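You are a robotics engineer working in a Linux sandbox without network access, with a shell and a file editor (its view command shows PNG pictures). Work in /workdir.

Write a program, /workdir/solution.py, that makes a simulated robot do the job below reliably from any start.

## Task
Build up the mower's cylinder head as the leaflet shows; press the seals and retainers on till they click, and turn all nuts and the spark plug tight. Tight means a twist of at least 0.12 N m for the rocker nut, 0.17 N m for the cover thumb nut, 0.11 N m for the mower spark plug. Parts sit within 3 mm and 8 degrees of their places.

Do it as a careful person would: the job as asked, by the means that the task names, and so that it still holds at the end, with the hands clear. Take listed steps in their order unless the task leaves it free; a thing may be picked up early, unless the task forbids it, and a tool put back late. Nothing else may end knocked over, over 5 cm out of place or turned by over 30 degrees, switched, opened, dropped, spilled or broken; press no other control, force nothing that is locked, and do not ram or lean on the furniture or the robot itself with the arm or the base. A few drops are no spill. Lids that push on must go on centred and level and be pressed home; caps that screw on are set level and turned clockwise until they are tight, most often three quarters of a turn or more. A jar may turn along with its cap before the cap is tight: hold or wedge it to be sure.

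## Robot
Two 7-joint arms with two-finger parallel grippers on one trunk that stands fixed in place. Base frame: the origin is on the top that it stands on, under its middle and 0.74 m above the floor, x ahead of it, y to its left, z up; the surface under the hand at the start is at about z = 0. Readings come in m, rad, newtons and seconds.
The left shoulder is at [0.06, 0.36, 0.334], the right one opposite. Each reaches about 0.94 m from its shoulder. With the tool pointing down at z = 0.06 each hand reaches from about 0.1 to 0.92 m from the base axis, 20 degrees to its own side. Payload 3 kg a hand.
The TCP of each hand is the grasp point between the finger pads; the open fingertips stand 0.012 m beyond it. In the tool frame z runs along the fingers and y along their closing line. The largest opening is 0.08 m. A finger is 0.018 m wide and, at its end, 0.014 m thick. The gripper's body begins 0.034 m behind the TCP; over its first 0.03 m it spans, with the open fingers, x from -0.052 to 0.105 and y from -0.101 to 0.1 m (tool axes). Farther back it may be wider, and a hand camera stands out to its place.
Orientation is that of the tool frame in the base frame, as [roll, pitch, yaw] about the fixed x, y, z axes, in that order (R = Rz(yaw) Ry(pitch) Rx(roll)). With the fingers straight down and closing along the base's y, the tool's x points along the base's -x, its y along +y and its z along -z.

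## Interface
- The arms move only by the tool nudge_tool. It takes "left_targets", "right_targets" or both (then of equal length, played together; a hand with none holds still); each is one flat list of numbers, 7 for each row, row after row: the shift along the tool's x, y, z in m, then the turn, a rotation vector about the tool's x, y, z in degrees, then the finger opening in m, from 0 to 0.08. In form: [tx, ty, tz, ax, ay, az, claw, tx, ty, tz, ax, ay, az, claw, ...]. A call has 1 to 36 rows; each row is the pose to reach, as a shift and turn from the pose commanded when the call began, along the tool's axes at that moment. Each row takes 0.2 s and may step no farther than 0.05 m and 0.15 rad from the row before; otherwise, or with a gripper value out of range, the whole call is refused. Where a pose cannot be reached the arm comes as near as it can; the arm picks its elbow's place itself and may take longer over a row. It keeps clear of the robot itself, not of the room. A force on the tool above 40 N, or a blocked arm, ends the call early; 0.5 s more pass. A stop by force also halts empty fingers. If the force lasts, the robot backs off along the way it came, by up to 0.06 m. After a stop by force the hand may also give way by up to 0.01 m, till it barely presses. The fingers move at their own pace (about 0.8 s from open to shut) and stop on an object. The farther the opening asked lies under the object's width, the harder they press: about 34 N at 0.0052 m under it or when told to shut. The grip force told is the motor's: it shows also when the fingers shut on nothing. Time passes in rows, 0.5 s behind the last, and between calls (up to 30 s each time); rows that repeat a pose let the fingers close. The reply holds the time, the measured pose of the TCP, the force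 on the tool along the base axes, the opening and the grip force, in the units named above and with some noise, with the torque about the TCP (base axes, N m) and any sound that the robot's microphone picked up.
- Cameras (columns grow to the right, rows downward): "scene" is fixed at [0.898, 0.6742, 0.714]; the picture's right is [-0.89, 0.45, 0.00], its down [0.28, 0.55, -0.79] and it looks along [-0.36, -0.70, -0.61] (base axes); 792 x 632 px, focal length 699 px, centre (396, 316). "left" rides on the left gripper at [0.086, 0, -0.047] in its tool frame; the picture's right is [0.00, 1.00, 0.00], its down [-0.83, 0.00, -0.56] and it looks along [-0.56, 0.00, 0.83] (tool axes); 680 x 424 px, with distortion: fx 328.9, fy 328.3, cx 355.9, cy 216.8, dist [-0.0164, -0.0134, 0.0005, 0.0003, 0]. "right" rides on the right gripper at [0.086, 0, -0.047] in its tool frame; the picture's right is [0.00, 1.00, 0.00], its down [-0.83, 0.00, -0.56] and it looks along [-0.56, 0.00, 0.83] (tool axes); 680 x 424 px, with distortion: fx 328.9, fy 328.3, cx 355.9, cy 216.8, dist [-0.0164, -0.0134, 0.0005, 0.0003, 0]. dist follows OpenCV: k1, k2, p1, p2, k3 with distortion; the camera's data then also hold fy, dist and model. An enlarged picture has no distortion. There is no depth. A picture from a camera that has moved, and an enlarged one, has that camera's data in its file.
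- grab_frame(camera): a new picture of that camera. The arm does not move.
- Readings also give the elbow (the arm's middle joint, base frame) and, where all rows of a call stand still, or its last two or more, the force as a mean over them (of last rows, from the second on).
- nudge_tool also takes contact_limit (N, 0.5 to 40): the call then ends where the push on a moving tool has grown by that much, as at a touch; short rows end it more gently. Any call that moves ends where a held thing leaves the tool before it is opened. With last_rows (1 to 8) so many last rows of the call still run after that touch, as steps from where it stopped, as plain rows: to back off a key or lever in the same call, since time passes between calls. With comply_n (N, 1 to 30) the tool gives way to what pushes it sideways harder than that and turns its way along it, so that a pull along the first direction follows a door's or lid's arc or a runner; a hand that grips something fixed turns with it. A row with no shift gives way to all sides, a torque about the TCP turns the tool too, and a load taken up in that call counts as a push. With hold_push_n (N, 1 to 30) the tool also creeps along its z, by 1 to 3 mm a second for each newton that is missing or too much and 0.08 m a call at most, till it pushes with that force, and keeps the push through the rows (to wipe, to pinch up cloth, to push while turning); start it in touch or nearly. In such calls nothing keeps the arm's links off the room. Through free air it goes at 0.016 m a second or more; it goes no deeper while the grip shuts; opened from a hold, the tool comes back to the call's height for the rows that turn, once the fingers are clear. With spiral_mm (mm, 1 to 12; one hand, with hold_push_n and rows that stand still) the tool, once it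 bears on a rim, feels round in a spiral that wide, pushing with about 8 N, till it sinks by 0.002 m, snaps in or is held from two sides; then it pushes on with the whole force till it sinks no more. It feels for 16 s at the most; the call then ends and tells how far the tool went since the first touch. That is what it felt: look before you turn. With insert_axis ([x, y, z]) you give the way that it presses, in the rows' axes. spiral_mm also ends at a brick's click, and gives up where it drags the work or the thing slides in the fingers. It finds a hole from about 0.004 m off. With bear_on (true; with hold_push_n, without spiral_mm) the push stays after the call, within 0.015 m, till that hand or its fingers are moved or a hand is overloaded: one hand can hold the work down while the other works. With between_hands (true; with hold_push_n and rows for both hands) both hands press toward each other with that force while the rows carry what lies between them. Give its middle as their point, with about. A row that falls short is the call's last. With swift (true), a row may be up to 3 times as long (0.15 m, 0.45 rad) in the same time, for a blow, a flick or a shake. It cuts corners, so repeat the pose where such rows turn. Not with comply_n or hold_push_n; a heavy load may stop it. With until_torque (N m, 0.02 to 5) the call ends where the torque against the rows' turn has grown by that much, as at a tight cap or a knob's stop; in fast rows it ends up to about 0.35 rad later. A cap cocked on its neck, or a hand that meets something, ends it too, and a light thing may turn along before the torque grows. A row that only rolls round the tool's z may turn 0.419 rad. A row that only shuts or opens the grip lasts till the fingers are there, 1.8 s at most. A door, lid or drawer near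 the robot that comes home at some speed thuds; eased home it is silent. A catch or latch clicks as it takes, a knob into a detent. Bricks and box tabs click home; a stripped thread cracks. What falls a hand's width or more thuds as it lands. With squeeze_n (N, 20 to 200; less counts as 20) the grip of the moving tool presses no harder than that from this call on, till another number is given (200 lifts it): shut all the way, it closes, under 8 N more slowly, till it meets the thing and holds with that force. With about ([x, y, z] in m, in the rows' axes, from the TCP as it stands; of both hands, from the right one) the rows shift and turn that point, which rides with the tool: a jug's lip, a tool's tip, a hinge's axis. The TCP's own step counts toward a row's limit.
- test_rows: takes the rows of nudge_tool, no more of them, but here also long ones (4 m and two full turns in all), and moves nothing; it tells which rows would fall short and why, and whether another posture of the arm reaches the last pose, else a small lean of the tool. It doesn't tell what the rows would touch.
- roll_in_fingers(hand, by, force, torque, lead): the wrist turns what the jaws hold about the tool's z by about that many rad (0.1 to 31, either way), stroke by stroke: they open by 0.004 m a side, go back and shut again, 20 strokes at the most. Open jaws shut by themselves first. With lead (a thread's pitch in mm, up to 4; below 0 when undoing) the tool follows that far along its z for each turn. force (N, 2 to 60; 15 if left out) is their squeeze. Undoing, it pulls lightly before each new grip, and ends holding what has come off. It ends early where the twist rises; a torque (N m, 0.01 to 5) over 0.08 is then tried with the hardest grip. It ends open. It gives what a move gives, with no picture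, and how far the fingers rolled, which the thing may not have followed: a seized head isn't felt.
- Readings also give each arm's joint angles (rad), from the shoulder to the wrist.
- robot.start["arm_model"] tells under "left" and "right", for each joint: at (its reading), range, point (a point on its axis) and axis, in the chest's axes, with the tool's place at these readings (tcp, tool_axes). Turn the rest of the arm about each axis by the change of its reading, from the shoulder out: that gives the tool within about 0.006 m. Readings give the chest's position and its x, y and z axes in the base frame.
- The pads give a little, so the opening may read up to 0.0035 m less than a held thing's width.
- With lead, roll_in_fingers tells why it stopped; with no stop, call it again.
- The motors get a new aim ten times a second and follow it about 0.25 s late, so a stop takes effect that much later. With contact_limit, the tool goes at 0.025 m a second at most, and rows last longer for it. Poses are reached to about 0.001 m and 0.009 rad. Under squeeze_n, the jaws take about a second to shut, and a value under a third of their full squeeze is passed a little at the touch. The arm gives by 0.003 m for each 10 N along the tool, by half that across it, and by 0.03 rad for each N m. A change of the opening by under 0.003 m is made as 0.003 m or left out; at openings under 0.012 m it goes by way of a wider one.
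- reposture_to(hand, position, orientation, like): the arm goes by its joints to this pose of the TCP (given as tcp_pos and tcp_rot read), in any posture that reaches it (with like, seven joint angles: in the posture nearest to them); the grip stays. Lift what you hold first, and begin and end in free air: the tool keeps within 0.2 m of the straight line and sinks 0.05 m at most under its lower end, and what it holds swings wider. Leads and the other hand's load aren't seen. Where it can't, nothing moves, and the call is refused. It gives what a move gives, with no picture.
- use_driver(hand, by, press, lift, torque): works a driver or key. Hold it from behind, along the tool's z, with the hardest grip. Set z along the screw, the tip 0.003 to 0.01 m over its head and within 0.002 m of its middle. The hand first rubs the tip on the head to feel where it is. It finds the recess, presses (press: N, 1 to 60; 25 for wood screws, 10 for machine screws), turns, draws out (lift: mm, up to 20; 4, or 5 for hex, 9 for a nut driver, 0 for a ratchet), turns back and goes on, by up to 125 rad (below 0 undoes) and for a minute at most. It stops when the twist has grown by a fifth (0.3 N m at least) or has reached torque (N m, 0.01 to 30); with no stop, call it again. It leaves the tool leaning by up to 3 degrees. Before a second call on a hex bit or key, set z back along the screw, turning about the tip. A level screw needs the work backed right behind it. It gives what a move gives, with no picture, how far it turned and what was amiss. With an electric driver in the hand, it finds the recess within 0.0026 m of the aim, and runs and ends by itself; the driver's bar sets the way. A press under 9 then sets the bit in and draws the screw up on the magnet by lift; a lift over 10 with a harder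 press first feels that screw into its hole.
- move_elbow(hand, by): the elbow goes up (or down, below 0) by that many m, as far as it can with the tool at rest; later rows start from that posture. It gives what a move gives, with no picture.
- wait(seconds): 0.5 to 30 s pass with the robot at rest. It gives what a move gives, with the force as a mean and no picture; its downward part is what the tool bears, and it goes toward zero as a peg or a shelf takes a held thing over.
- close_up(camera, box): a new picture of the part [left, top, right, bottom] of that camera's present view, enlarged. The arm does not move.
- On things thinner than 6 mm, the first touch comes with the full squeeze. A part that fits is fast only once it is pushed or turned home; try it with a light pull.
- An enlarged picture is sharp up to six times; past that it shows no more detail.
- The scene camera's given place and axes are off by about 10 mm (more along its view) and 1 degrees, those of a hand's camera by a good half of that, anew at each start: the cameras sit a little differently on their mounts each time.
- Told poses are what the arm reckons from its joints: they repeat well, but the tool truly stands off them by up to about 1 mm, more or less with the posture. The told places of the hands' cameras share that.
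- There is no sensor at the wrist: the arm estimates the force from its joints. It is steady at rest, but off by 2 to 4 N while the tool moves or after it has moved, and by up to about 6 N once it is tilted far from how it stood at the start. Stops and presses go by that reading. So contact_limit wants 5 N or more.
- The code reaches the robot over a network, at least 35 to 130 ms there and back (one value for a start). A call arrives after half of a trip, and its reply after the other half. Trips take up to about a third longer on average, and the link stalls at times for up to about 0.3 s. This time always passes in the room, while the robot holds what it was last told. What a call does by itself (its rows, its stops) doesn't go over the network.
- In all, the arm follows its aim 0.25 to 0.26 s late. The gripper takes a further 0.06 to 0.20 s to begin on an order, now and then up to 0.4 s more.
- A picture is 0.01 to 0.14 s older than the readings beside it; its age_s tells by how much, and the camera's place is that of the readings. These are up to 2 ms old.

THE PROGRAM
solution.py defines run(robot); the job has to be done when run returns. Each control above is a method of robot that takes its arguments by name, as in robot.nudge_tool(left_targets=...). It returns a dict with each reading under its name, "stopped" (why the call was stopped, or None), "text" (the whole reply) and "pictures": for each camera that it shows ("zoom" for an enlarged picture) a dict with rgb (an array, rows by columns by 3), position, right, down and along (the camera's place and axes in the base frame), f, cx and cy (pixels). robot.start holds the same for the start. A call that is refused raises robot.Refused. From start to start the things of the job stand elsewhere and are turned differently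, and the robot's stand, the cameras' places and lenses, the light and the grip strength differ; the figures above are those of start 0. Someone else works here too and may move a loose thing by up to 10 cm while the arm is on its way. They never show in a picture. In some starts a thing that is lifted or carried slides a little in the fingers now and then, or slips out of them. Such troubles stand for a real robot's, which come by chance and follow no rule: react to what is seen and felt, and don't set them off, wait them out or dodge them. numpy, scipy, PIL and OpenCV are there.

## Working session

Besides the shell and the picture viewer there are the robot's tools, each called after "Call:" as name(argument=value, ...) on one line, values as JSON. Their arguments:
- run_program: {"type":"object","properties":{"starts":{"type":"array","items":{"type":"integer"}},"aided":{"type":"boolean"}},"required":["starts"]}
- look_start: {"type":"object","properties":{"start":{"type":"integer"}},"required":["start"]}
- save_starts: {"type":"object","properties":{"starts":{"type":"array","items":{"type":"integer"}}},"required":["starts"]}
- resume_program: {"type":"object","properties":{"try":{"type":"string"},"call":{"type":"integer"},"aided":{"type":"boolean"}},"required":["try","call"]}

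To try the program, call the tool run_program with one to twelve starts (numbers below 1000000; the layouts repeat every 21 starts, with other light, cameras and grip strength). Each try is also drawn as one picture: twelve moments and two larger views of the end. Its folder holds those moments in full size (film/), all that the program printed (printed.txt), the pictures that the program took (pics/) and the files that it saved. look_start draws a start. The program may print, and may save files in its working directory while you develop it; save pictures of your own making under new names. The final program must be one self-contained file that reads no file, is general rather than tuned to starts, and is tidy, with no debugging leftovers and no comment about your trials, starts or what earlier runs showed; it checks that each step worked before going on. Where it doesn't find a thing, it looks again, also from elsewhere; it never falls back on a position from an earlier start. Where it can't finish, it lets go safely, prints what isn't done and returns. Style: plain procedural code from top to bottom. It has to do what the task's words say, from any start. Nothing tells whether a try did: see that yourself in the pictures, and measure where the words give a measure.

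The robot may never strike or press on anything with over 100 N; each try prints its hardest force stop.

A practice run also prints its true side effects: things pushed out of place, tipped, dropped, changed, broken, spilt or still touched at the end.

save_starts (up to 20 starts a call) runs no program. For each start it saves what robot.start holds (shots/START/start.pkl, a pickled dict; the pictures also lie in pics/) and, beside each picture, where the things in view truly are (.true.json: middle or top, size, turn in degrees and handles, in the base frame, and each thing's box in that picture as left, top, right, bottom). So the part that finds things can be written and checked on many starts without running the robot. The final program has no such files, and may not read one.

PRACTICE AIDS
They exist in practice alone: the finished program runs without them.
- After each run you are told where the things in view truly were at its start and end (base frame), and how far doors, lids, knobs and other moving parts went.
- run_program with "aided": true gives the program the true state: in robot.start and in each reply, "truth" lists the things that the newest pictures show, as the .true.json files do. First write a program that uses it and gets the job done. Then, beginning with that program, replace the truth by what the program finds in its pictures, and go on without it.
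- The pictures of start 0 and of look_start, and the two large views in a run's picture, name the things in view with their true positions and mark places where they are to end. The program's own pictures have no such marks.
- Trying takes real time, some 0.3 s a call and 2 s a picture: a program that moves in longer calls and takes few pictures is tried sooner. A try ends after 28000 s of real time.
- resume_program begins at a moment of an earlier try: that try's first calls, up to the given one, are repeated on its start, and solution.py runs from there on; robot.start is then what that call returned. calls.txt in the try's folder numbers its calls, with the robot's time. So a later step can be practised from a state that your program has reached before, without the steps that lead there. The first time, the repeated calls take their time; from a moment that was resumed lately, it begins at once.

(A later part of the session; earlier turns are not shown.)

Call:
run_program(starts=[211,212,213,214,215,216,217,218,219,220,221,225], aided=true)

```text
start 211: the program ran to its end; ended at 2383 s after 1183 calls; force stops 0; side effects: head cover on the floor; picture: runs/032_start211/film.png
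truly, at the start (base frame, m): valve spring middle [0.592, 0.129, 0.015], turned 84.0 degrees; pushrod middle [0.393, 0.287, 0.055], turned 100.0 degrees; rocker arm middle [0.628, 0.331, 0.01], turned 61.0 degrees; valve spring middle [0.549, 0.298, 0.015], turned 97.0 degrees; pushrod middle [0.385, 0.329, 0.055], turned 100.0 degrees; rocker arm middle [0.519, 0.447, 0.01], turned 104.0 degrees; guide plate middle [0.628, 0.051, 0.01], turned 56.0 degrees; cork gasket middle [0.408, -0.306, 0.018], turned 96.0 degrees; rocker cover middle [0.567, -0.257, 0.049], turned 89.0 degrees; stem seal middle [0.649, 0.149, 0.006], turned 62.0 degrees; spring retainer middle [0.528, 0.183, 0.005], turned 114.0 degrees; rocker nut middle [0.408, 0.226, 0.008], turned 74.0 degrees; cover thumb nut middle [0.62, -0.108, 0.016], turned 93.0 degrees; stem seal middle [0.661, 0.223, 0.006], turned 124.0 degrees; spring retainer middle [0.494, 0.245, 0.005], turned 56.0 degrees; rocker nut middle [0.468, 0.292, 0.008], turned 117.0 degrees
truly, at the end (base frame, m): valve spring middle [0.385, 0.014, 0.1], turned 144.0 degrees; pushrod middle [0.439, 0.014, 0.082], turned 158.0 degrees; rocker arm middle [0.412, 0.014, 0.133], turned 89.0 degrees; valve spring middle [0.385, 0.066, 0.1], turned 147.0 degrees; pushrod middle [0.438, 0.066, 0.082], turned 150.0 degrees; rocker arm middle [0.413, 0.066, 0.133], turned 89.0 degrees; guide plate middle [0.427, 0.04, 0.095], turned 90.0 degrees; cork gasket middle [0.415, 0.04, 0.087], turned -89.0 degrees; rocker cover middle [1.427, -0.273, -0.693], turned -14.0 degrees; spring retainer middle [0.385, 0.014, 0.118], turned -177.0 degrees; rocker nut middle [0.415, 0.014, 0.146], turned -38.0 degrees; cover thumb nut middle [0.623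, -0.089, 0.01], turned 129.0 degrees; stem seal middle [0.385, 0.066, 0.097], turned -178.0 degrees; spring retainer middle [0.385, 0.066, 0.118], turned -63.0 degrees; rocker nut middle [0.415, 0.066, 0.146], turned 74.0 degrees; cover thumb nut middle [0.6, -0.063, 0.016], turned 56.0 degrees
Setback in fitting the seal: the seal is no longer where it was.
Setback in fitting the retainer: let go.
Setback in fitting the retainer: the retainer is not in the hand.
Setback in fitting the rocker nut: stopped in row 9 (left hand): the held thing left the tool.
Setback in fitting the rocker nut: the hand does not get down to the rocker nut.
Setback in fitting the gasket: let go.
Setback in fitting the gasket: let go.
Setback in fitting the gasket: there is no free place for the gasket.
Setback in fitting the gasket: stopped in row 6 (left hand): the held thing left the tool.
Setback in fitting the cover: let go.
Setback in fitting the cover: no cover is to be found.
Setback in fitting the cover: no cover is to be found.
Setback in fitting the cover: no cover is to be found.

start 212: the program ran to its end; ended at 2404 s after 1072 calls; force stops 6, the hardest at 40 N; side effects: none; picture: runs/032_start212/film.png
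truly, at the start (base frame, m): valve spring middle [0.556, 0.104, 0.015], turned 85.0 degrees; pushrod middle [0.232, 0.251, 0.055], turned 65.0 degrees; rocker arm middle [0.642, 0.314, 0.01], turned 90.0 degrees; valve spring middle [0.45, 0.162, 0.015], turned 82.0 degrees; pushrod middle [0.25, 0.289, 0.055], turned 65.0 degrees; rocker arm middle [0.548, 0.332, 0.01], turned 80.0 degrees; guide plate middle [0.639, 0.049, 0.01], turned 111.0 degrees; cork gasket middle [0.422, -0.308, 0.018], turned 100.0 degrees; rocker cover middle [0.597, -0.269, 0.049], turned 104.0 degrees; stem seal middle [0.64, 0.181, 0.006], turned 99.0 degrees; spring retainer middle [0.496, 0.154, 0.005], turned 126.0 degrees; rocker nut middle [0.342, 0.274, 0.008], turned 108.0 degrees; cover thumb nut middle [0.618, -0.03, 0.016], turned 109.0 degrees; stem seal middle [0.546, 0.182, 0.006], turned 92.0 degrees; spring retainer middle [0.535, 0.275, 0.005], turned 67.0 degrees; rocker nut middle [0.514, 0.378, 0.008], turned 51.0 degrees
truly, at the end (base frame, m): cork gasket middle [0.346, 0.231, 0.002], turned -154.0 degrees; rocker cover middle [0.416, 0.041, 0.134], turned 90.0 degrees; cover thumb nut middle [0.415, 0.12, 0.109], turned 100.0 degrees; mower spark plug middle [0.509, 0.04, 0.084], turned -169.0 degrees; ribbed board middle [0.422, -0.308, 0.008], turned 100.0 degrees; drilled block middle [0.253, 0.298, 0.018], turned 65.0 degrees
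Setback in fitting the spring: let go.
Setback in fitting the rocker: stopped in row 4 (left hand): the held thing left the tool.
Setback in fitting the gasket: let go.
Setback in fitting the gasket: stopped in row 14 (right hand): the held thing left the tool.
Setback in fitting the gasket: stopped in row 3 (right hand): the force on the tool passed its limit at 40 N (the readings are from after the stop) (hand on the other arm).
Setback in fitting the gasket: stopped in row 3 (right hand): the force on the tool passed its limit at 40 N (the readings are from after the stop).
Setback in fitting the gasket: stopped in row 3 (right hand): the force on the tool passed its limit at 40 N (the readings are from after the stop).
Setback in fitting the gasket: stopped in row 3 (right hand): the force on the tool passed its limit at 40 N (the readings are from after the stop).
Setback in fitting the gasket: stopped in row 4 (right hand): the force on the tool passed its limit at 40 N (the readings are from after the stop).
Setback in fitting the gasket: nudge_tool was refused: row 1 steps farther than a row can; nothing moved.
Setback in fitting the gasket: there is no way to get hold of the gasket.
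Setback in fitting the gasket: there is no way to get hold of the gasket.
Setback in fitting the cover: let go.
Setback in fitting the plug: let go.
Setback in fitting the plug: the plug is not in the hand.

start 213: the program ran to its end; ended at 2669 s after 1310 calls; force stops 0; side effects: none; picture: runs/032_start213/film.png
truly, at the start (base frame, m): valve spring middle [0.454, 0.291, 0.015], turned 81.0 degrees; pushrod middle [0.364, 0.28, 0.055], turned 81.0 degrees; rocker arm middle [0.566, 0.309, 0.01], turned 105.0 degrees; valve spring middle [0.582, 0.257, 0.015], turned 104.0 degrees; pushrod middle [0.371, 0.321, 0.055], turned 81.0 degrees; rocker arm middle [0.457, 0.456, 0.01], turned 115.0 degrees; guide plate middle [0.575, 0.051, 0.01], turned 114.0 degrees; cork gasket middle [0.41, -0.27, 0.018], turned 90.0 degrees; rocker cover middle [0.585, -0.26, 0.049], turned 115.0 degrees; stem seal middle [0.563, 0.123, 0.006], turned 118.0 degrees; spring retainer middle [0.638, 0.146, 0.005], turned 72.0 degrees; rocker nut middle [0.449, 0.234, 0.008], turned 91.0 degrees; cover thumb nut middle [0.548, -0.067, 0.016], turned 62.0 degrees; stem seal middle [0.496, 0.156, 0.006], turned 57.0 degrees; spring retainer middle [0.519, 0.213, 0.005], turned 61.0 degrees; rocker nut middle [0.516, 0.378, 0.008], turned 87.0 degrees
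truly, at the end (base frame, m): cork gasket middle [0.415, 0.038, 0.087], turned 90.0 degrees; rocker cover middle [0.415, 0.041, 0.138], turned 90.0 degrees; cover thumb nut middle [0.415, -0.04, 0.109], turned -26.0 degrees; cover thumb nut middle [0.434, 0.1, 0.109], turned 79.0 degrees; mower spark plug middle [0.509, 0.04, 0.084], turned 150.0 degrees; drilled block middle [0.372, 0.33, 0.018], turned 81.0 degrees; ribbed board middle [0.41, -0.27, 0.008], turned 90.0 degrees
Setback in fitting the retainer: the retainer is no longer where it was.
Setback in fitting the rocker: let go.
Setback in fitting the gasket: let go.
Setback in fitting the gasket: there is no free place for the gasket.
Setback in fitting the gasket: let go.
Setback in fitting the cover: let go.
Setback in fitting the thumb nut: the thumb nut is not in the hand.
Setback in fitting the thumb nut: the thumb nut is not in the hand.
Setback in fitting the thumb nut: let go.
Setback in fitting the thumb nut: no thumb nut is to be found.
Setback in fitting the thumb nut: no thumb nut is to be found.
Setback in fitting the thumb nut: no thumb nut is to be found.

start 214: the program ran to its end; ended at 2178 s after 1102 calls; force stops 0; side effects: none; picture: runs/032_start214/film.png
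truly, at the start (base frame, m): valve spring middle [0.463, 0.083, 0.015], turned 90.0 degrees; pushrod middle [0.354, 0.126, 0.055], turned 71.0 degrees; rocker arm middle [0.592, 0.222, 0.01], turned 57.0 degrees; valve spring middle [0.572, 0.064, 0.015], turned 102.0 degrees; pushrod middle [0.368, 0.166, 0.055], turned 71.0 degrees; rocker arm middle [0.54, 0.289, 0.01], turned 112.0 degrees; guide plate middle [0.64, 0.022, 0.01], turned 105.0 degrees; cork gasket middle [0.405, -0.333, 0.018], turned 57.0 degrees; rocker cover middle [0.623, -0.34, 0.049], turned 89.0 degrees; stem seal middle [0.639, 0.102, 0.006], turned 97.0 degrees; spring retainer middle [0.527, 0.094, 0.005], turned 79.0 degrees; rocker nut middle [0.489, 0.2, 0.008], turned 127.0 degrees; cover thumb nut middle [0.576, -0.161, 0.016], turned 111.0 degrees; stem seal middle [0.529, 0.198, 0.006], turned 96.0 degrees; spring retainer middle [0.461, 0.155, 0.005], turned 63.0 degrees; rocker nut middle [0.445, 0.266, 0.008], turned 61.0 degrees
truly, at the end (base frame, m): cork gasket middle [0.415, -0.061, 0.087], turned 90.0 degrees; rocker cover middle [0.415, -0.059, 0.137], turned 90.0 degrees; cover thumb nut middle [0.415, 0.02, 0.109], turned -163.0 degrees; cover thumb nut middle [0.415, -0.14, 0.109], turned 12.0 degrees; mower spark plug middle [0.509, -0.06, 0.084], turned 160.0 degrees; ribbed board middle [0.405, -0.333, 0.008], turned 57.0 degrees; drilled block middle [0.364, 0.178, 0.018], turned 66.0 degrees
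Setback in fitting the retainer: the retainer is no longer where it was.
Setback in fitting the retainer: let go.
Setback in fitting the rocker: stopped in row 9 (left hand): the held thing left the tool.
Setback in fitting the rocker: stopped in row 19 (left hand): the held thing left the tool.
Setback in fitting the gasket: let go.
Setback in fitting the gasket: let go.
Setback in fitting the gasket: stopped in row 3 (right hand): the held thing left the tool.
Setback in fitting the cover: let go.
Setback in fitting the thumb nut: let go.

start 215: the program ran to its end; ended at 1702 s after 827 calls; force stops 0; side effects: none; picture: runs/032_start215/film.png
truly, at the start (base frame, m): valve spring middle [0.623, 0.067, 0.015], turned 84.0 degrees; pushrod middle [0.308, 0.287, 0.055], turned 111.0 degrees; rocker arm middle [0.537, 0.326, 0.01], turned 83.0 degrees; valve spring middle [0.557, 0.248, 0.015], turned 98.0 degrees; pushrod middle [0.293, 0.326, 0.055], turned 111.0 degrees; rocker arm middle [0.602, 0.37, 0.01], turned 94.0 degrees; guide plate middle [0.597, -0.025, 0.01], turned 78.0 degrees; cork gasket middle [0.407, -0.236, 0.018], turned 77.0 degrees; rocker cover middle [0.584, -0.302, 0.049], turned 78.0 degrees; stem seal middle [0.489, 0.148, 0.006], turned 60.0 degrees; spring retainer middle [0.601, 0.119, 0.005], turned 122.0 degrees; rocker nut middle [0.498, 0.245, 0.008], turned 69.0 degrees; cover thumb nut middle [0.62, -0.136, 0.016], turned 105.0 degrees; stem seal middle [0.618, 0.224, 0.006], turned 80.0 degrees; spring retainer middle [0.563, 0.191, 0.005], turned 97.0 degrees; rocker nut middle [0.479, 0.428, 0.008], turned 105.0 degrees
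truly, at the end (base frame, m): cork gasket middle [0.415, 0.04, 0.087], turned 90.0 degrees; rocker cover middle [0.416, 0.04, 0.137], turned 90.0 degrees; cover thumb nut middle [0.415, 0.12, 0.109], turned -148.0 degrees; mower spark plug middle [0.509, 0.04, 0.084], turned 160.0 degrees; drilled block middle [0.289, 0.334, 0.018], turned 111.0 degrees; ribbed board middle [0.407, -0.236, 0.008], turned 77.0 degrees
Setback in fitting the seal: let go.
Setback in fitting the gasket: let go.
Setback in fitting the cover: let go.
Setback in fitting the thumb nut: let go.

start 216: the program ran to its end; ended at 1753 s after 850 calls; force stops 0; side effects: none; picture: runs/032_start216/film.png
truly, at the start (base frame, m): valve spring middle [0.641, 0.022, 0.015], turned 75.0 degrees; pushrod middle [0.336, 0.286, 0.055], turned 62.0 degrees; rocker arm middle [0.588, 0.244, 0.01], turned 86.0 degrees; valve spring middle [0.556, 0.038, 0.015], turned 101.0 degrees; pushrod middle [0.356, 0.323, 0.055], turned 62.0 degrees; rocker arm middle [0.568, 0.334, 0.01], turned 86.0 degrees; guide plate middle [0.594, -0.117, 0.01], turned 123.0 degrees; cork gasket middle [0.369, -0.382, 0.018], turned 58.0 degrees; rocker cover middle [0.595, -0.373, 0.049], turned 79.0 degrees; stem seal middle [0.665, 0.126, 0.006], turned 102.0 degrees; spring retainer middle [0.418, 0.125, 0.005], turned 73.0 degrees; rocker nut middle [0.545, 0.146, 0.008], turned 127.0 degrees; cover thumb nut middle [0.521, -0.216, 0.016], turned 116.0 degrees; stem seal middle [0.614, 0.115, 0.006], turned 67.0 degrees; spring retainer middle [0.436, 0.182, 0.005], turned 117.0 degrees; rocker nut middle [0.593, 0.172, 0.008], turned 80.0 degrees
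truly, at the end (base frame, m): cork gasket middle [0.414, -0.06, 0.087], turned -90.0 degrees; rocker cover middle [0.416, -0.059, 0.137], turned 90.0 degrees; cover thumb nut middle [0.415, 0.02, 0.109], turned 93.0 degrees; cover thumb nut middle [0.415, -0.14, 0.109], turned 45.0 degrees; mower spark plug middle [0.509, -0.06, 0.084], turned 128.0 degrees; ribbed board middle [0.369, -0.382, 0.008], turned 58.0 degrees; drilled block middle [0.359, 0.332, 0.018], turned 62.0 degrees
Setback in fitting the rocker: let go.
Setback in fitting the gasket: let go.
Setback in fitting the gasket: let go.
Setback in fitting the cover: let go.
Setback in fitting the thumb nut: let go.

start 217: the program ran to its end; ended at 1731 s after 886 calls; force stops 0; side effects: none; picture: runs/032_start217/film.png
truly, at the start (base frame, m): rocker arm middle [0.543, 0.344, 0.01], turned 88.0 degrees; valve spring middle [0.633, 0.149, 0.015], turned 75.0 degrees; pushrod middle [0.343, 0.396, 0.055], turned 58.0 degrees; rocker arm middle [0.549, 0.418, 0.01], turned 94.0 degrees; guide plate middle [0.597, 0.075, 0.01], turned 124.0 degrees; cork gasket middle [0.419, -0.314, 0.018], turned 95.0 degrees; rocker cover middle [0.577, -0.292, 0.049], turned 89.0 degrees; stem seal middle [0.51, 0.218, 0.006], turned 108.0 degrees; cover thumb nut middle [0.648, -0.041, 0.016], turned 94.0 degrees; stem seal middle [0.514, 0.176, 0.006], turned 127.0 degrees; spring retainer middle [0.558, 0.263, 0.005], turned 64.0 degrees; rocker nut middle [0.481, 0.38, 0.008], turned 82.0 degrees; cover thumb nut middle [0.562, -0.051, 0.016], turned 77.0 degrees; mower spark plug middle [0.37, 0.442, 0.06], turned 58.0 degrees; ribbed board middle [0.419, -0.314, 0.008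], turned 95.0 degrees; drilled block middle [0.347, 0.404, 0.018], turned 58.0 degrees
truly, at the end (base frame, m): pushrod middle [0.439, 0.014, 0.082], turned 113.0 degrees; rocker arm middle [0.413, 0.014, 0.133], turned 89.0 degrees; valve spring middle [0.385, 0.015, 0.1], turned 145.0 degrees; pushrod middle [0.439, 0.066, 0.082], turned 51.0 degrees; rocker arm middle [0.412, 0.066, 0.133], turned 89.0 degrees; guide plate middle [0.426, 0.04, 0.095], turned 90.0 degrees; cork gasket middle [0.414, 0.041, 0.087], turned 90.0 degrees; rocker cover middle [0.637, -0.25, 0.053], turned -27.0 degrees; spring retainer middle [0.385, 0.014, 0.118], turned 108.0 degrees; rocker nut middle [0.415, 0.014, 0.146], turned -160.0 degrees; cover thumb nut middle [0.415, 0.12, 0.109], turned 84.0 degrees; spring retainer middle [0.385, 0.066, 0.118], turned 124.0 degrees; rocker nut middle [0.415, 0.066, 0.146], turned -166.0 degrees; cover thumb nut middle [0.415, -0.04, 0.109], turned 46.0 degrees; mower spark plug middle [0.509, 0.04, 0.084], turned 21.0 degrees; drilled block middle [0.347, 0.405, 0.018], turned 59.0 degrees
Setback in fitting the rocker: the rocker is no longer where it was.
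Setback in fitting the rocker: let go.
Setback in fitting the rocker: the rocker is not in the hand.
Setback in fitting the gasket: let go.
Setback in fitting the gasket: let go.
Setback in fitting the cover: let go.
Setback in fitting the plug: let go.

start 218: the program ran to its end; ended at 2851 s after 1160 calls; force stops 0; side effects: none; picture: runs/032_start218/film.png
truly, at the start (base frame, m): valve spring middle [0.666, 0.015, 0.015], turned 103.0 degrees; pushrod middle [0.42, 0.153, 0.055], turned 88.0 degrees; rocker arm middle [0.599, 0.21, 0.01], turned 79.0 degrees; valve spring middle [0.584, 0.116, 0.015], turned 110.0 degrees; pushrod middle [0.422, 0.195, 0.055], turned 88.0 degrees; rocker arm middle [0.535, 0.328, 0.01], turned 82.0 degrees; guide plate middle [0.592, 0.025, 0.01], turned 64.0 degrees; cork gasket middle [0.34, -0.324, 0.018], turned 111.0 degrees; rocker cover middle [0.583, -0.407, 0.049], turned 85.0 degrees; stem seal middle [0.658, 0.114, 0.006], turned 68.0 degrees; spring retainer middle [0.503, 0.116, 0.005], turned 73.0 degrees; rocker nut middle [0.538, 0.255, 0.008], turned 57.0 degrees; cover thumb nut middle [0.622, -0.263, 0.016], turned 84.0 degrees; stem seal middle [0.654, 0.065, 0.006], turned 63.0 degrees; spring retainer middle [0.498, 0.184, 0.005], turned 95.0 degrees; rocker nut middle [0.481, 0.25, 0.008], turned 56.0 degrees
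truly, at the end (base frame, m): pushrod middle [0.377, 0.173, 0.003], turned -169.0 degrees; pushrod middle [0.501, 0.009, 0.011], turned -108.0 degrees; guide plate middle [0.427, -0.06, 0.095], turned 90.0 degrees; cork gasket middle [0.383, -0.064, 0.095], turned 99.0 degrees; rocker cover middle [0.398, -0.057, 0.15], turned 94.0 degrees; cover thumb nut middle [0.622, -0.263, 0.016], turned 84.0 degrees; cover thumb nut middle [0.464, -0.229, 0.016], turned 86.0 degrees; mower spark plug middle [0.429, 0.25, 0.06], turned 94.0 degrees; ribbed board middle [0.34, -0.324, 0.008], turned 111.0 degrees; drilled block middle [0.431, 0.206, 0.018], turned 93.0 degrees
Setback in fitting the retainer: the retainer is no longer where it was.
Setback in fitting the pushrod: let go.
Setback in fitting the pushrod: the pushrod is no longer where it was.
Setback in fitting the pushrod: the pushrod does not go down onto its place.
Setback in fitting the pushrod: the pushrod is no longer where it was.
Setback in fitting the pushrod: there is no way to get hold of the pushrod.
Setback in fitting the pushrod: there is no way to get hold of the pushrod.
Setback in fitting the pushrod: there is no way to get hold of the pushrod.
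Setback in fitting the pushrod: there is no way to get hold of the pushrod.
Setback in fitting the pushrod: there is no way to get hold of the pushrod.
Setback in fitting the pushrod: there is no way to get hold of the pushrod.
Setback in fitting the pushrod: there is no way to get hold of the pushrod.
Setback in fitting the pushrod: there is no way to get hold of the pushrod.
Setback in fitting the pushrod: there is no way to get hold of the pushrod.
Setback in fitting the pushrod: there is no way to get hold of the pushrod.
Setback in fitting the pushrod: there is no way to get hold of the pushrod.
Setback in fitting the pushrod: there is no way to get hold of the pushrod.
Setback in fitting the pushrod: there is no way to get hold of the pushrod.
Setback in fitting the pushrod: there is no way to get hold of the pushrod.
Setback in fitting the pushrod: there is no way to get hold of the pushrod.
Setback in fitting the pushrod: there is no way to get hold of the pushrod.
Setback in fitting the gasket: let go.
Setback in fitting the cover: let go.
Setback in fitting the cover: no cover is to be found.
Setback in fitting the cover: no cover is to be found.
Setback in fitting the cover: no cover is to be found.

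start 219: the program ran to its end; ended at 1999 s after 952 calls; force stops 0; side effects: none; picture: runs/032_start219/film.png
truly, at the start (base frame, m): valve spring middle [0.569, 0.092, 0.015], turned 90.0 degrees; pushrod middle [0.416, 0.173, 0.055], turned 118.0 degrees; rocker arm middle [0.545, 0.233, 0.01], turned 72.0 degrees; valve spring middle [0.655, 0.052, 0.015], turned 67.0 degrees; pushrod middle [0.396, 0.21, 0.055], turned 118.0 degrees; rocker arm middle [0.638, 0.248, 0.01], turned 75.0 degrees; guide plate middle [0.567, -0.003, 0.01], turned 108.0 degrees; cork gasket middle [0.28, -0.284, 0.018], turned 108.0 degrees; rocker cover middle [0.581, -0.405, 0.049], turned 92.0 degrees; stem seal middle [0.528, 0.166, 0.006], turned 102.0 degrees; spring retainer middle [0.477, 0.063, 0.005], turned 96.0 degrees; rocker nut middle [0.565, 0.131, 0.008], turned 71.0 degrees; cover thumb nut middle [0.56, -0.142, 0.016], turned 50.0 degrees; stem seal middle [0.635, 0.115, 0.006], turned 77.0 degrees; spring retainer middle [0.376, 0.08, 0.005], turned 51.0 degrees; rocker nut middle [0.459, 0.325, 0.008], turned 71.0 degrees
truly, at the end (base frame, m): cork gasket middle [0.415, -0.061, 0.087], turned -90.0 degrees; rocker cover middle [0.415, -0.059, 0.137], turned 90.0 degrees; cover thumb nut middle [0.415, 0.02, 0.109], turned 119.0 degrees; cover thumb nut middle [0.415, -0.14, 0.109], turned 59.0 degrees; mower spark plug middle [0.545, -0.032, 0.012], turned -66.0 degrees; drilled block middle [0.391, 0.218, 0.018], turned 118.0 degrees; ribbed board middle [0.28, -0.284, 0.008], turned 108.0 degrees
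Setback in fitting the seal: the seal is no longer where it was.
Setback in fitting the spring: let go.
Setback in fitting the gasket: let go.
Setback in fitting the gasket: stopped in row 6 (right hand): the held thing left the tool.
Setback in fitting the gasket: the gasket is not in the hand.
Setback in fitting the gasket: let go.
Setback in fitting the gasket: stopped in row 1 (right hand): the held thing left the tool.
Setback in fitting the cover: let go.
Setback in fitting the plug: let go.
Setback in fitting the plug: there is no way to get hold of the plug.
Setback in fitting the plug: there is no way to get hold of the plug.
Setback in fitting the plug: there is no way to get hold of the plug.
Setback in fitting the plug: there is no way to get hold of the plug.
Setback in fitting the plug: there is no way to get hold of the plug.
Setback in fitting the plug: there is no way to get hold of the plug.
Setback in fitting the plug: there is no way to get hold of the plug.
Setback in fitting the plug: there is no way to get hold of the plug.
Setback in fitting the plug: there is no way to get hold of the plug.

start 220: the program ran to its end; ended at 2183 s after 1121 calls; force stops 0; side effects: head nut1 on the floor; picture: runs/032_start220/film.png
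truly, at the start (base frame, m): valve spring middle [0.583, 0.216, 0.015], turned 97.0 degrees; pushrod middle [0.277, 0.328, 0.055], turned 86.0 degrees; rocker arm middle [0.632, 0.337, 0.01], turned 76.0 degrees; valve spring middle [0.6, 0.165, 0.015], turned 124.0 degrees; pushrod middle [0.28, 0.37, 0.055], turned 86.0 degrees; rocker arm middle [0.569, 0.424, 0.01], turned 117.0 degrees; guide plate middle [0.612, 0.02, 0.01], turned 59.0 degrees; cork gasket middle [0.411, -0.295, 0.018], turned 83.0 degrees; rocker cover middle [0.574, -0.328, 0.049], turned 80.0 degrees; stem seal middle [0.643, 0.139, 0.006], turned 93.0 degrees; spring retainer middle [0.424, 0.26, 0.005], turned 116.0 degrees; rocker nut middle [0.504, 0.348, 0.008], turned 94.0 degrees; cover thumb nut middle [0.656, -0.082, 0.016], turned 115.0 degrees; stem seal middle [0.648, 0.293, 0.006], turned 88.0 degrees; spring retainer middle [0.418, 0.176, 0.005], turned 67.0 degrees; rocker nut middle [0.486, 0.414, 0.008], turned 72.0 degrees
truly, at the end (base frame, m): valve spring middle [0.386, 0.066, 0.1], turned 67.0 degrees; pushrod middle [0.439, 0.014, 0.082], turned 141.0 degrees; rocker arm middle [0.413, 0.015, 0.133], turned 90.0 degrees; valve spring middle [0.386, 0.014, 0.1], turned -178.0 degrees; pushrod middle [0.439, 0.066, 0.082], turned 55.0 degrees; rocker arm middle [0.413, 0.066, 0.133], turned 90.0 degrees; guide plate middle [0.427, 0.04, 0.095], turned 90.0 degrees; cork gasket middle [0.415, 0.039, 0.087], turned 90.0 degrees; rocker cover middle [0.552, -0.18, 0.047], turned 64.0 degrees; spring retainer middle [0.385, 0.066, 0.118], turned 179.0 degrees; rocker nut middle [0.415, 0.066, 0.146], turned -131.0 degrees; cover thumb nut middle [0.415, -0.04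, 0.109], turned 139.0 degrees; spring retainer middle [0.385, 0.014, 0.118], turned -172.0 degrees; rocker nut middle [0.415, 0.014, 0.146], turned 159.0 degrees; cover thumb nut middle [0.399, -0.11, -0.724], turned -132.0 degrees; mower spark plug middle [0.509, 0.04, 0.084], turned 130.0 degrees
Setback in fitting the spring: let go.
Setback in fitting the spring: the spring is not in the hand.
Setback in fitting the gasket: let go.
Setback in fitting the gasket: stopped in row 3 (left hand): the held thing left the tool.
Setback in fitting the cover: let go.
Setback in fitting the thumb nut: no thumb nut is to be found.
Setback in fitting the thumb nut: no thumb nut is to be found.
Setback in fitting the thumb nut: no thumb nut is to be found.

start 221: the program ran to its end; ended at 1259 s after 690 calls; force stops 0; side effects: none; picture: runs/032_start221/film.png
truly, at the start (base frame, m): valve spring middle [0.548, 0.114, 0.015], turned 84.0 degrees; pushrod middle [0.368, 0.232, 0.055], turned 106.0 degrees; rocker arm middle [0.549, 0.239, 0.01], turned 101.0 degrees; valve spring middle [0.434, 0.229, 0.015], turned 106.0 degrees; pushrod middle [0.357, 0.272, 0.055], turned 106.0 degrees; rocker arm middle [0.477, 0.346, 0.01], turned 65.0 degrees; guide plate middle [0.608, -0.005, 0.01], turned 78.0 degrees; cork gasket middle [0.36, -0.378, 0.018], turned 116.0 degrees; rocker cover middle [0.583, -0.391, 0.049], turned 68.0 degrees; stem seal middle [0.539, 0.196, 0.006], turned 115.0 degrees; spring retainer middle [0.379, 0.141, 0.005], turned 108.0 degrees; rocker nut middle [0.581, 0.174, 0.008], turned 76.0 degrees; cover thumb nut middle [0.589, -0.159, 0.016], turned 74.0 degrees; stem seal middle [0.491, 0.162, 0.006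], turned 121.0 degrees; spring retainer middle [0.493, 0.079, 0.005], turned 62.0 degrees; rocker nut middle [0.543, 0.286, 0.008], turned 76.0 degrees
truly, at the end (base frame, m): valve spring middle [0.385, -0.086, 0.1], turned 159.0 degrees; pushrod middle [0.439, -0.086, 0.082], turned 168.0 degrees; rocker arm middle [0.413, -0.086, 0.133], turned 90.0 degrees; valve spring middle [0.385, -0.035, 0.1], turned 179.0 degrees; pushrod middle [0.439, -0.034, 0.082], turned 167.0 degrees; rocker arm middle [0.413, -0.034, 0.133], turned 90.0 degrees; guide plate middle [0.427, -0.06, 0.095], turned 90.0 degrees; cork gasket middle [0.4, -0.062, 0.089], turned 101.0 degrees; rocker cover middle [0.609, -0.352, 0.052], turned 31.0 degrees; spring retainer middle [0.385, -0.034, 0.118], turned 169.0 degrees; rocker nut middle [0.415, -0.086, 0.146], turned -167.0 degrees; cover thumb nut middle [0.637, -0.142, 0.016], turned 144.0 degrees; spring retainer middle [0.385, -0.086, 0.118], turned 143.0 degrees; rocker nut middle [0.415, -0.034, 0.146], turned -178.0 degrees; cover thumb nut middle [0.542, -0.157, 0.016], turned 54.0 degrees; mower spark plug middle [0.342, 0.323, 0.06], turned 106.0 degrees
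Setback in fitting the spring: the spring is no longer where it was.
Setback in fitting the spring: let go.
Setback in fitting the gasket: let go.
Setback in fitting the gasket: the gasket is not in the hand.
Setback in fitting the gasket: let go.
Setback in fitting the cover: let go.
Setback in fitting the cover: there is no way to get hold of the cover.
Setback in fitting the cover: there is no way to get hold of the cover.
Setback in fitting the cover: there is no way to get hold of the cover.
Setback in fitting the cover: there is no way to get hold of the cover.
Setback in fitting the cover: there is no way to get hold of the cover.
Setback in fitting the cover: there is no way to get hold of the cover.
Setback in fitting the cover: there is no way to get hold of the cover.
Setback in fitting the cover: there is no way to get hold of the cover.
Setback in fitting the cover: there is no way to get hold of the cover.

start 225: the program ran to its end; ended at 3340 s after 1269 calls; force stops 0; side effects: head nut0 on the floor; picture: runs/032_start225/film.png
truly, at the start (base frame, m): valve spring middle [0.518, 0.257, 0.015], turned 110.0 degrees; pushrod middle [0.315, 0.389, 0.055], turned 117.0 degrees; rocker arm middle [0.601, 0.416, 0.01], turned 98.0 degrees; valve spring middle [0.548, 0.316, 0.015], turned 87.0 degrees; pushrod middle [0.296, 0.426, 0.055], turned 117.0 degrees; rocker arm middle [0.563, 0.542, 0.01], turned 115.0 degrees; guide plate middle [0.61, 0.228, 0.01], turned 105.0 degrees; cork gasket middle [0.41, -0.17, 0.018], turned 90.0 degrees; rocker cover middle [0.579, -0.212, 0.049], turned 72.0 degrees; stem seal middle [0.586, 0.32, 0.006], turned 99.0 degrees; spring retainer middle [0.414, 0.3, 0.005], turned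 102.0 degrees; rocker nut middle [0.58, 0.362, 0.008], turned 115.0 degrees; cover thumb nut middle [0.596, 0.104, 0.016], turned 67.0 degrees; stem seal middle [0.534, 0.422, 0.006], turned 72.0 degrees; spring retainer middle [0.51, 0.372, 0.005], turned 62.0 degrees; rocker nut middle [0.437, 0.532, 0.008], turned 127.0 degrees
truly, at the end (base frame, m): cork gasket middle [0.415, 0.138, 0.087], turned 90.0 degrees; rocker cover middle [0.415, 0.141, 0.138], turned 90.0 degrees; cover thumb nut middle [1.741, 0.814, -0.73], turned 18.0 degrees; cover thumb nut middle [0.415, 0.06, 0.109], turned 45.0 degrees; mower spark plug middle [0.509, 0.14, 0.084], turned 146.0 degrees; drilled block middle [0.29, 0.434, 0.018], turned 116.0 degrees; ribbed board middle [0.41, -0.17, 0.008], turned 90.0 degrees
Setback in fitting the spring: the spring is not in the hand.
Setback in fitting the retainer: let go.
Setback in fitting the gasket: let go.
Setback in fitting the gasket: there is no way to get hold of the gasket.
Setback in fitting the gasket: there is no way to get hold of the gasket.
Setback in fitting the gasket: there is no way to get hold of the gasket.
Setback in fitting the gasket: there is no way to get hold of the gasket.
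Setback in fitting the gasket: there is no way to get hold of the gasket.
Setback in fitting the gasket: there is no way to get hold of the gasket.
Setback in fitting the gasket: there is no way to get hold of the gasket.
Setback in fitting the gasket: the fingers did not close on the gasket.
Setback in fitting the cover: let go.
Setback in fitting the thumb nut: let go.
Setback in fitting the thumb nut: no thumb nut is to be found.
Setback in fitting the thumb nut: no thumb nut is to be found.
Setback in fitting the thumb nut: no thumb nut is to be found.
```

```bash
cd /workdir; cat brief.py; for s in 217 220; do echo == $s; grep -n -A14 "LETGO cover" runs/032_start$s/log.txt | cut -c1-220; done; grep -h "seated cover" runs/0{28,29,30,31,32}*/log.txt | awk '{print $6}' | sort | uniq -c | tr '\n' ' '
```

```text
import sys,re
def brief(d,lo=0,hi=1e9,full=False):
    out=''; last=None
    for l in open(d+'/log.txt'):
        n,c,w,t=l.rstrip().split(None,3); n=int(n); a=t.split()
        if not lo<=n<=hi: continue
        if a[0]=='stroke': last=a[2] if len(a)>2 else ''; continue
        if last is not None and a[0]!='!': out+=f' run:{last}'; last=None
        if a[0]=='STEP': out+=f'\n{n} {c}s {" ".join(a[1:-4])}:'; continue
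        f=re.findall(r'-?\d+\.\d+',t)
        if a[0] in('scan','plan','both','hover','touch'): 
            if full: out+=f' |{t}'
            continue
        if a[0] in('rate','examine','search') and not full: continue
        if a[0] in('above','before'): out+=f' {a[0][0]}{f[0][1:] if f[0]!="1.00" else 1}'+(f'({",".join(f[1:4])})' if max(abs(float(x)) for x in f[1:4])>1.5 else '')
        elif a[0] in('in','seated'): out+=f' {"h" if a[0]=="in" else "S"}{f[0][1:]}'+(f'({",".join(f[1:4])})' if max(abs(float(x)) for x in f[1:4])>1.4 else '')+(f'<{",".join(f[4:7])}>' if len(f)>6 and max(abs(float(x)) for x in f[4:7])>2.4 else '')+(f'c{f[7]}' if len(f)>7 and float(f[7])<.5 else '')
        elif a[0]=='shut': out+=f' w{float(f[0]):.1f}'
        elif a[0]=='lowered': out+=f' {"v" if a[1]=="feel" else "@"}{float(f[2]):.1f}'+(f'({f[0]},{f[1]})' if max(abs(float(x)) for x in f[:2])>1.2 else '')
        elif a[0]=='pressed': out+=f' P{a[1][0]}{f[0]}/{float(f[3]):.0f}N'
        elif a[0]=='pull': out+=f' pull{f[0]}/{float(f[3]):.0f}N'
        elif a[0]=='resists': out+=f' R{a[1][0]}{a[2]}'
        elif a[0]=='flats': out+=f' F{min(map(float,f)):.1f}-{float(f[-1]):.1f}x{len(f)} {a[-1]}'
        elif a[0]=='!':
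            if 'it sank and bears' not in t and t.strip()!='! nudge_tool snap None' and 'twist' not in t and 'torque' not in t: out+=f' [!{n} {t[13:110]}]'
        elif a[0]=='DONE': out+=' ok'
        elif a[0] in('head','calibrated','leaflet'): out+=f' {a[0][:3]}{f[-1]}'
        else: out+=f' [{n} {t[:230]}]'
    print('==',d,out)
if __name__=='__main__':
    ds=[a for a in sys.argv[1:] if '_' in a]; r=[int(a) for a in sys.argv[1:] if a.isdigit()]
    for d in ds: brief(d if d.startswith('runs') else 'runs/'+d,*r,full='-f' in sys.argv)
== 217
450: 635   1104  1807 LETGO cover 8 12 [415.2 40.6 264.8]
451- 636   1105  1808 TROUBLE let go [([637, -250, 53], -27.0, 118, [-51, 157])]
452- 637   1105  1810   truth [([637, -250, 53], -27.0, 118, [-51, 157])]
453- 641   1108  1815 seated cover 0.59 [-0.1 0.1 -1.9] [0.19 0.98 -0.44 1.00]
454- 641   1108  1815 DONE cover []
455- 641   1108  1815 STEP thumb nut right 0 -80 90
456- 643   1113  1823 scan rack(347,402) plug(370,440) thumb nut(562,-51) thumb nut(648,-42)
457- 644   1113  1825 above thumb nut 0.48 [-0.1 0.1 -0.0] [0.48]
458- 650   1121  1837 examine thumb nut 0 [0.0 0.0 0.0] [[([648, -41, 16], 94.0, 0, [0, 32]), ([562, -51, 16], 77.0, 0, [0, 32])]]
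459- 650   1121  1837 examine thumb nut 0 [0.0 0.0 0.0] 
460- 650   1121  1837 examine thumb nut 0 [0.0 0.0 0.0] 
461- 650   1121  1840   rate 0.44 0.75 0.91 0.49 303.16 91.37
462- 650   1121  1840   rate 89.55 0.17 0.92 0.55 514.41 -143.27
463- 650   1121  1841   rate 84.99 0.24 0.97 -0.24 504.26 -107.89
464- 650   1121  1842   rate 179.86 0.20 0.98 0.00 514.24 -129.17
== 220
460: 652   1158  1903 LETGO cover 11 16 [432.0 0.3 265.4]
461- 653   1160  1904   ! nudge_tool thud, thud None
462- 653   1160  1904 TROUBLE let go [([552, -180, 47], 64.0, 146, [-45, 138])]
463- 654   1160  1906   truth [([552, -180, 47], 64.0, 146, [-45, 138])]
464- 658   1165  1912 seated cover 0.65 [-0.2 -0.8 -3.4] [-0.60 0.50 -0.35 1.00]
465- 658   1165  1912 DONE cover []
466- 658   1165  1912 STEP thumb nut right 0 -80 90
467- 660   1168  1918 scan rack(281,379) plug(284,423) thumb nut(657,-82) thumb nut(557,-132)
468- 661   1168  1920 above thumb nut 0.12 [-3.6 -5.8 -0.0] [0.12]
469- 667   1176  1929 examine thumb nut 0 [0.0 0.0 0.0] [[([656, -82, 16], 115.0, 0, [0, 32]), ([399, -110, -724], -132.0, 180, [-740, -708])]]
470- 667   1176  1929 examine thumb nut 0 [0.0 0.0 0.0] 
471- 667   1176  1929 examine thumb nut 0 [0.0 0.0 0.0] 
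472- 667   1176  1931   rate 0.10 0.12 0.97 0.03 300.11 -99.80
473- 667   1176  1932   rate 79.74 0.13 0.99 0.67 413.50 -133.13
474- 667   1176  1932   rate 80.18 0.11 0.91 -0.60 491.74 -165.31
      1 0.19       1 0.24       2 0.26       2 0.37       1 0.43       1 0.49       1 0.50       1 0.59       1 0.65       1 0.73       1 0.76       1 0.79       2 0.80       2 0.84       4 0.85       3 0.86       3 0.87       4 0.88       4 0.89       2 0.90       5 0.91       2 0.92       1 0.93       1 0.95       1 0.96 
```

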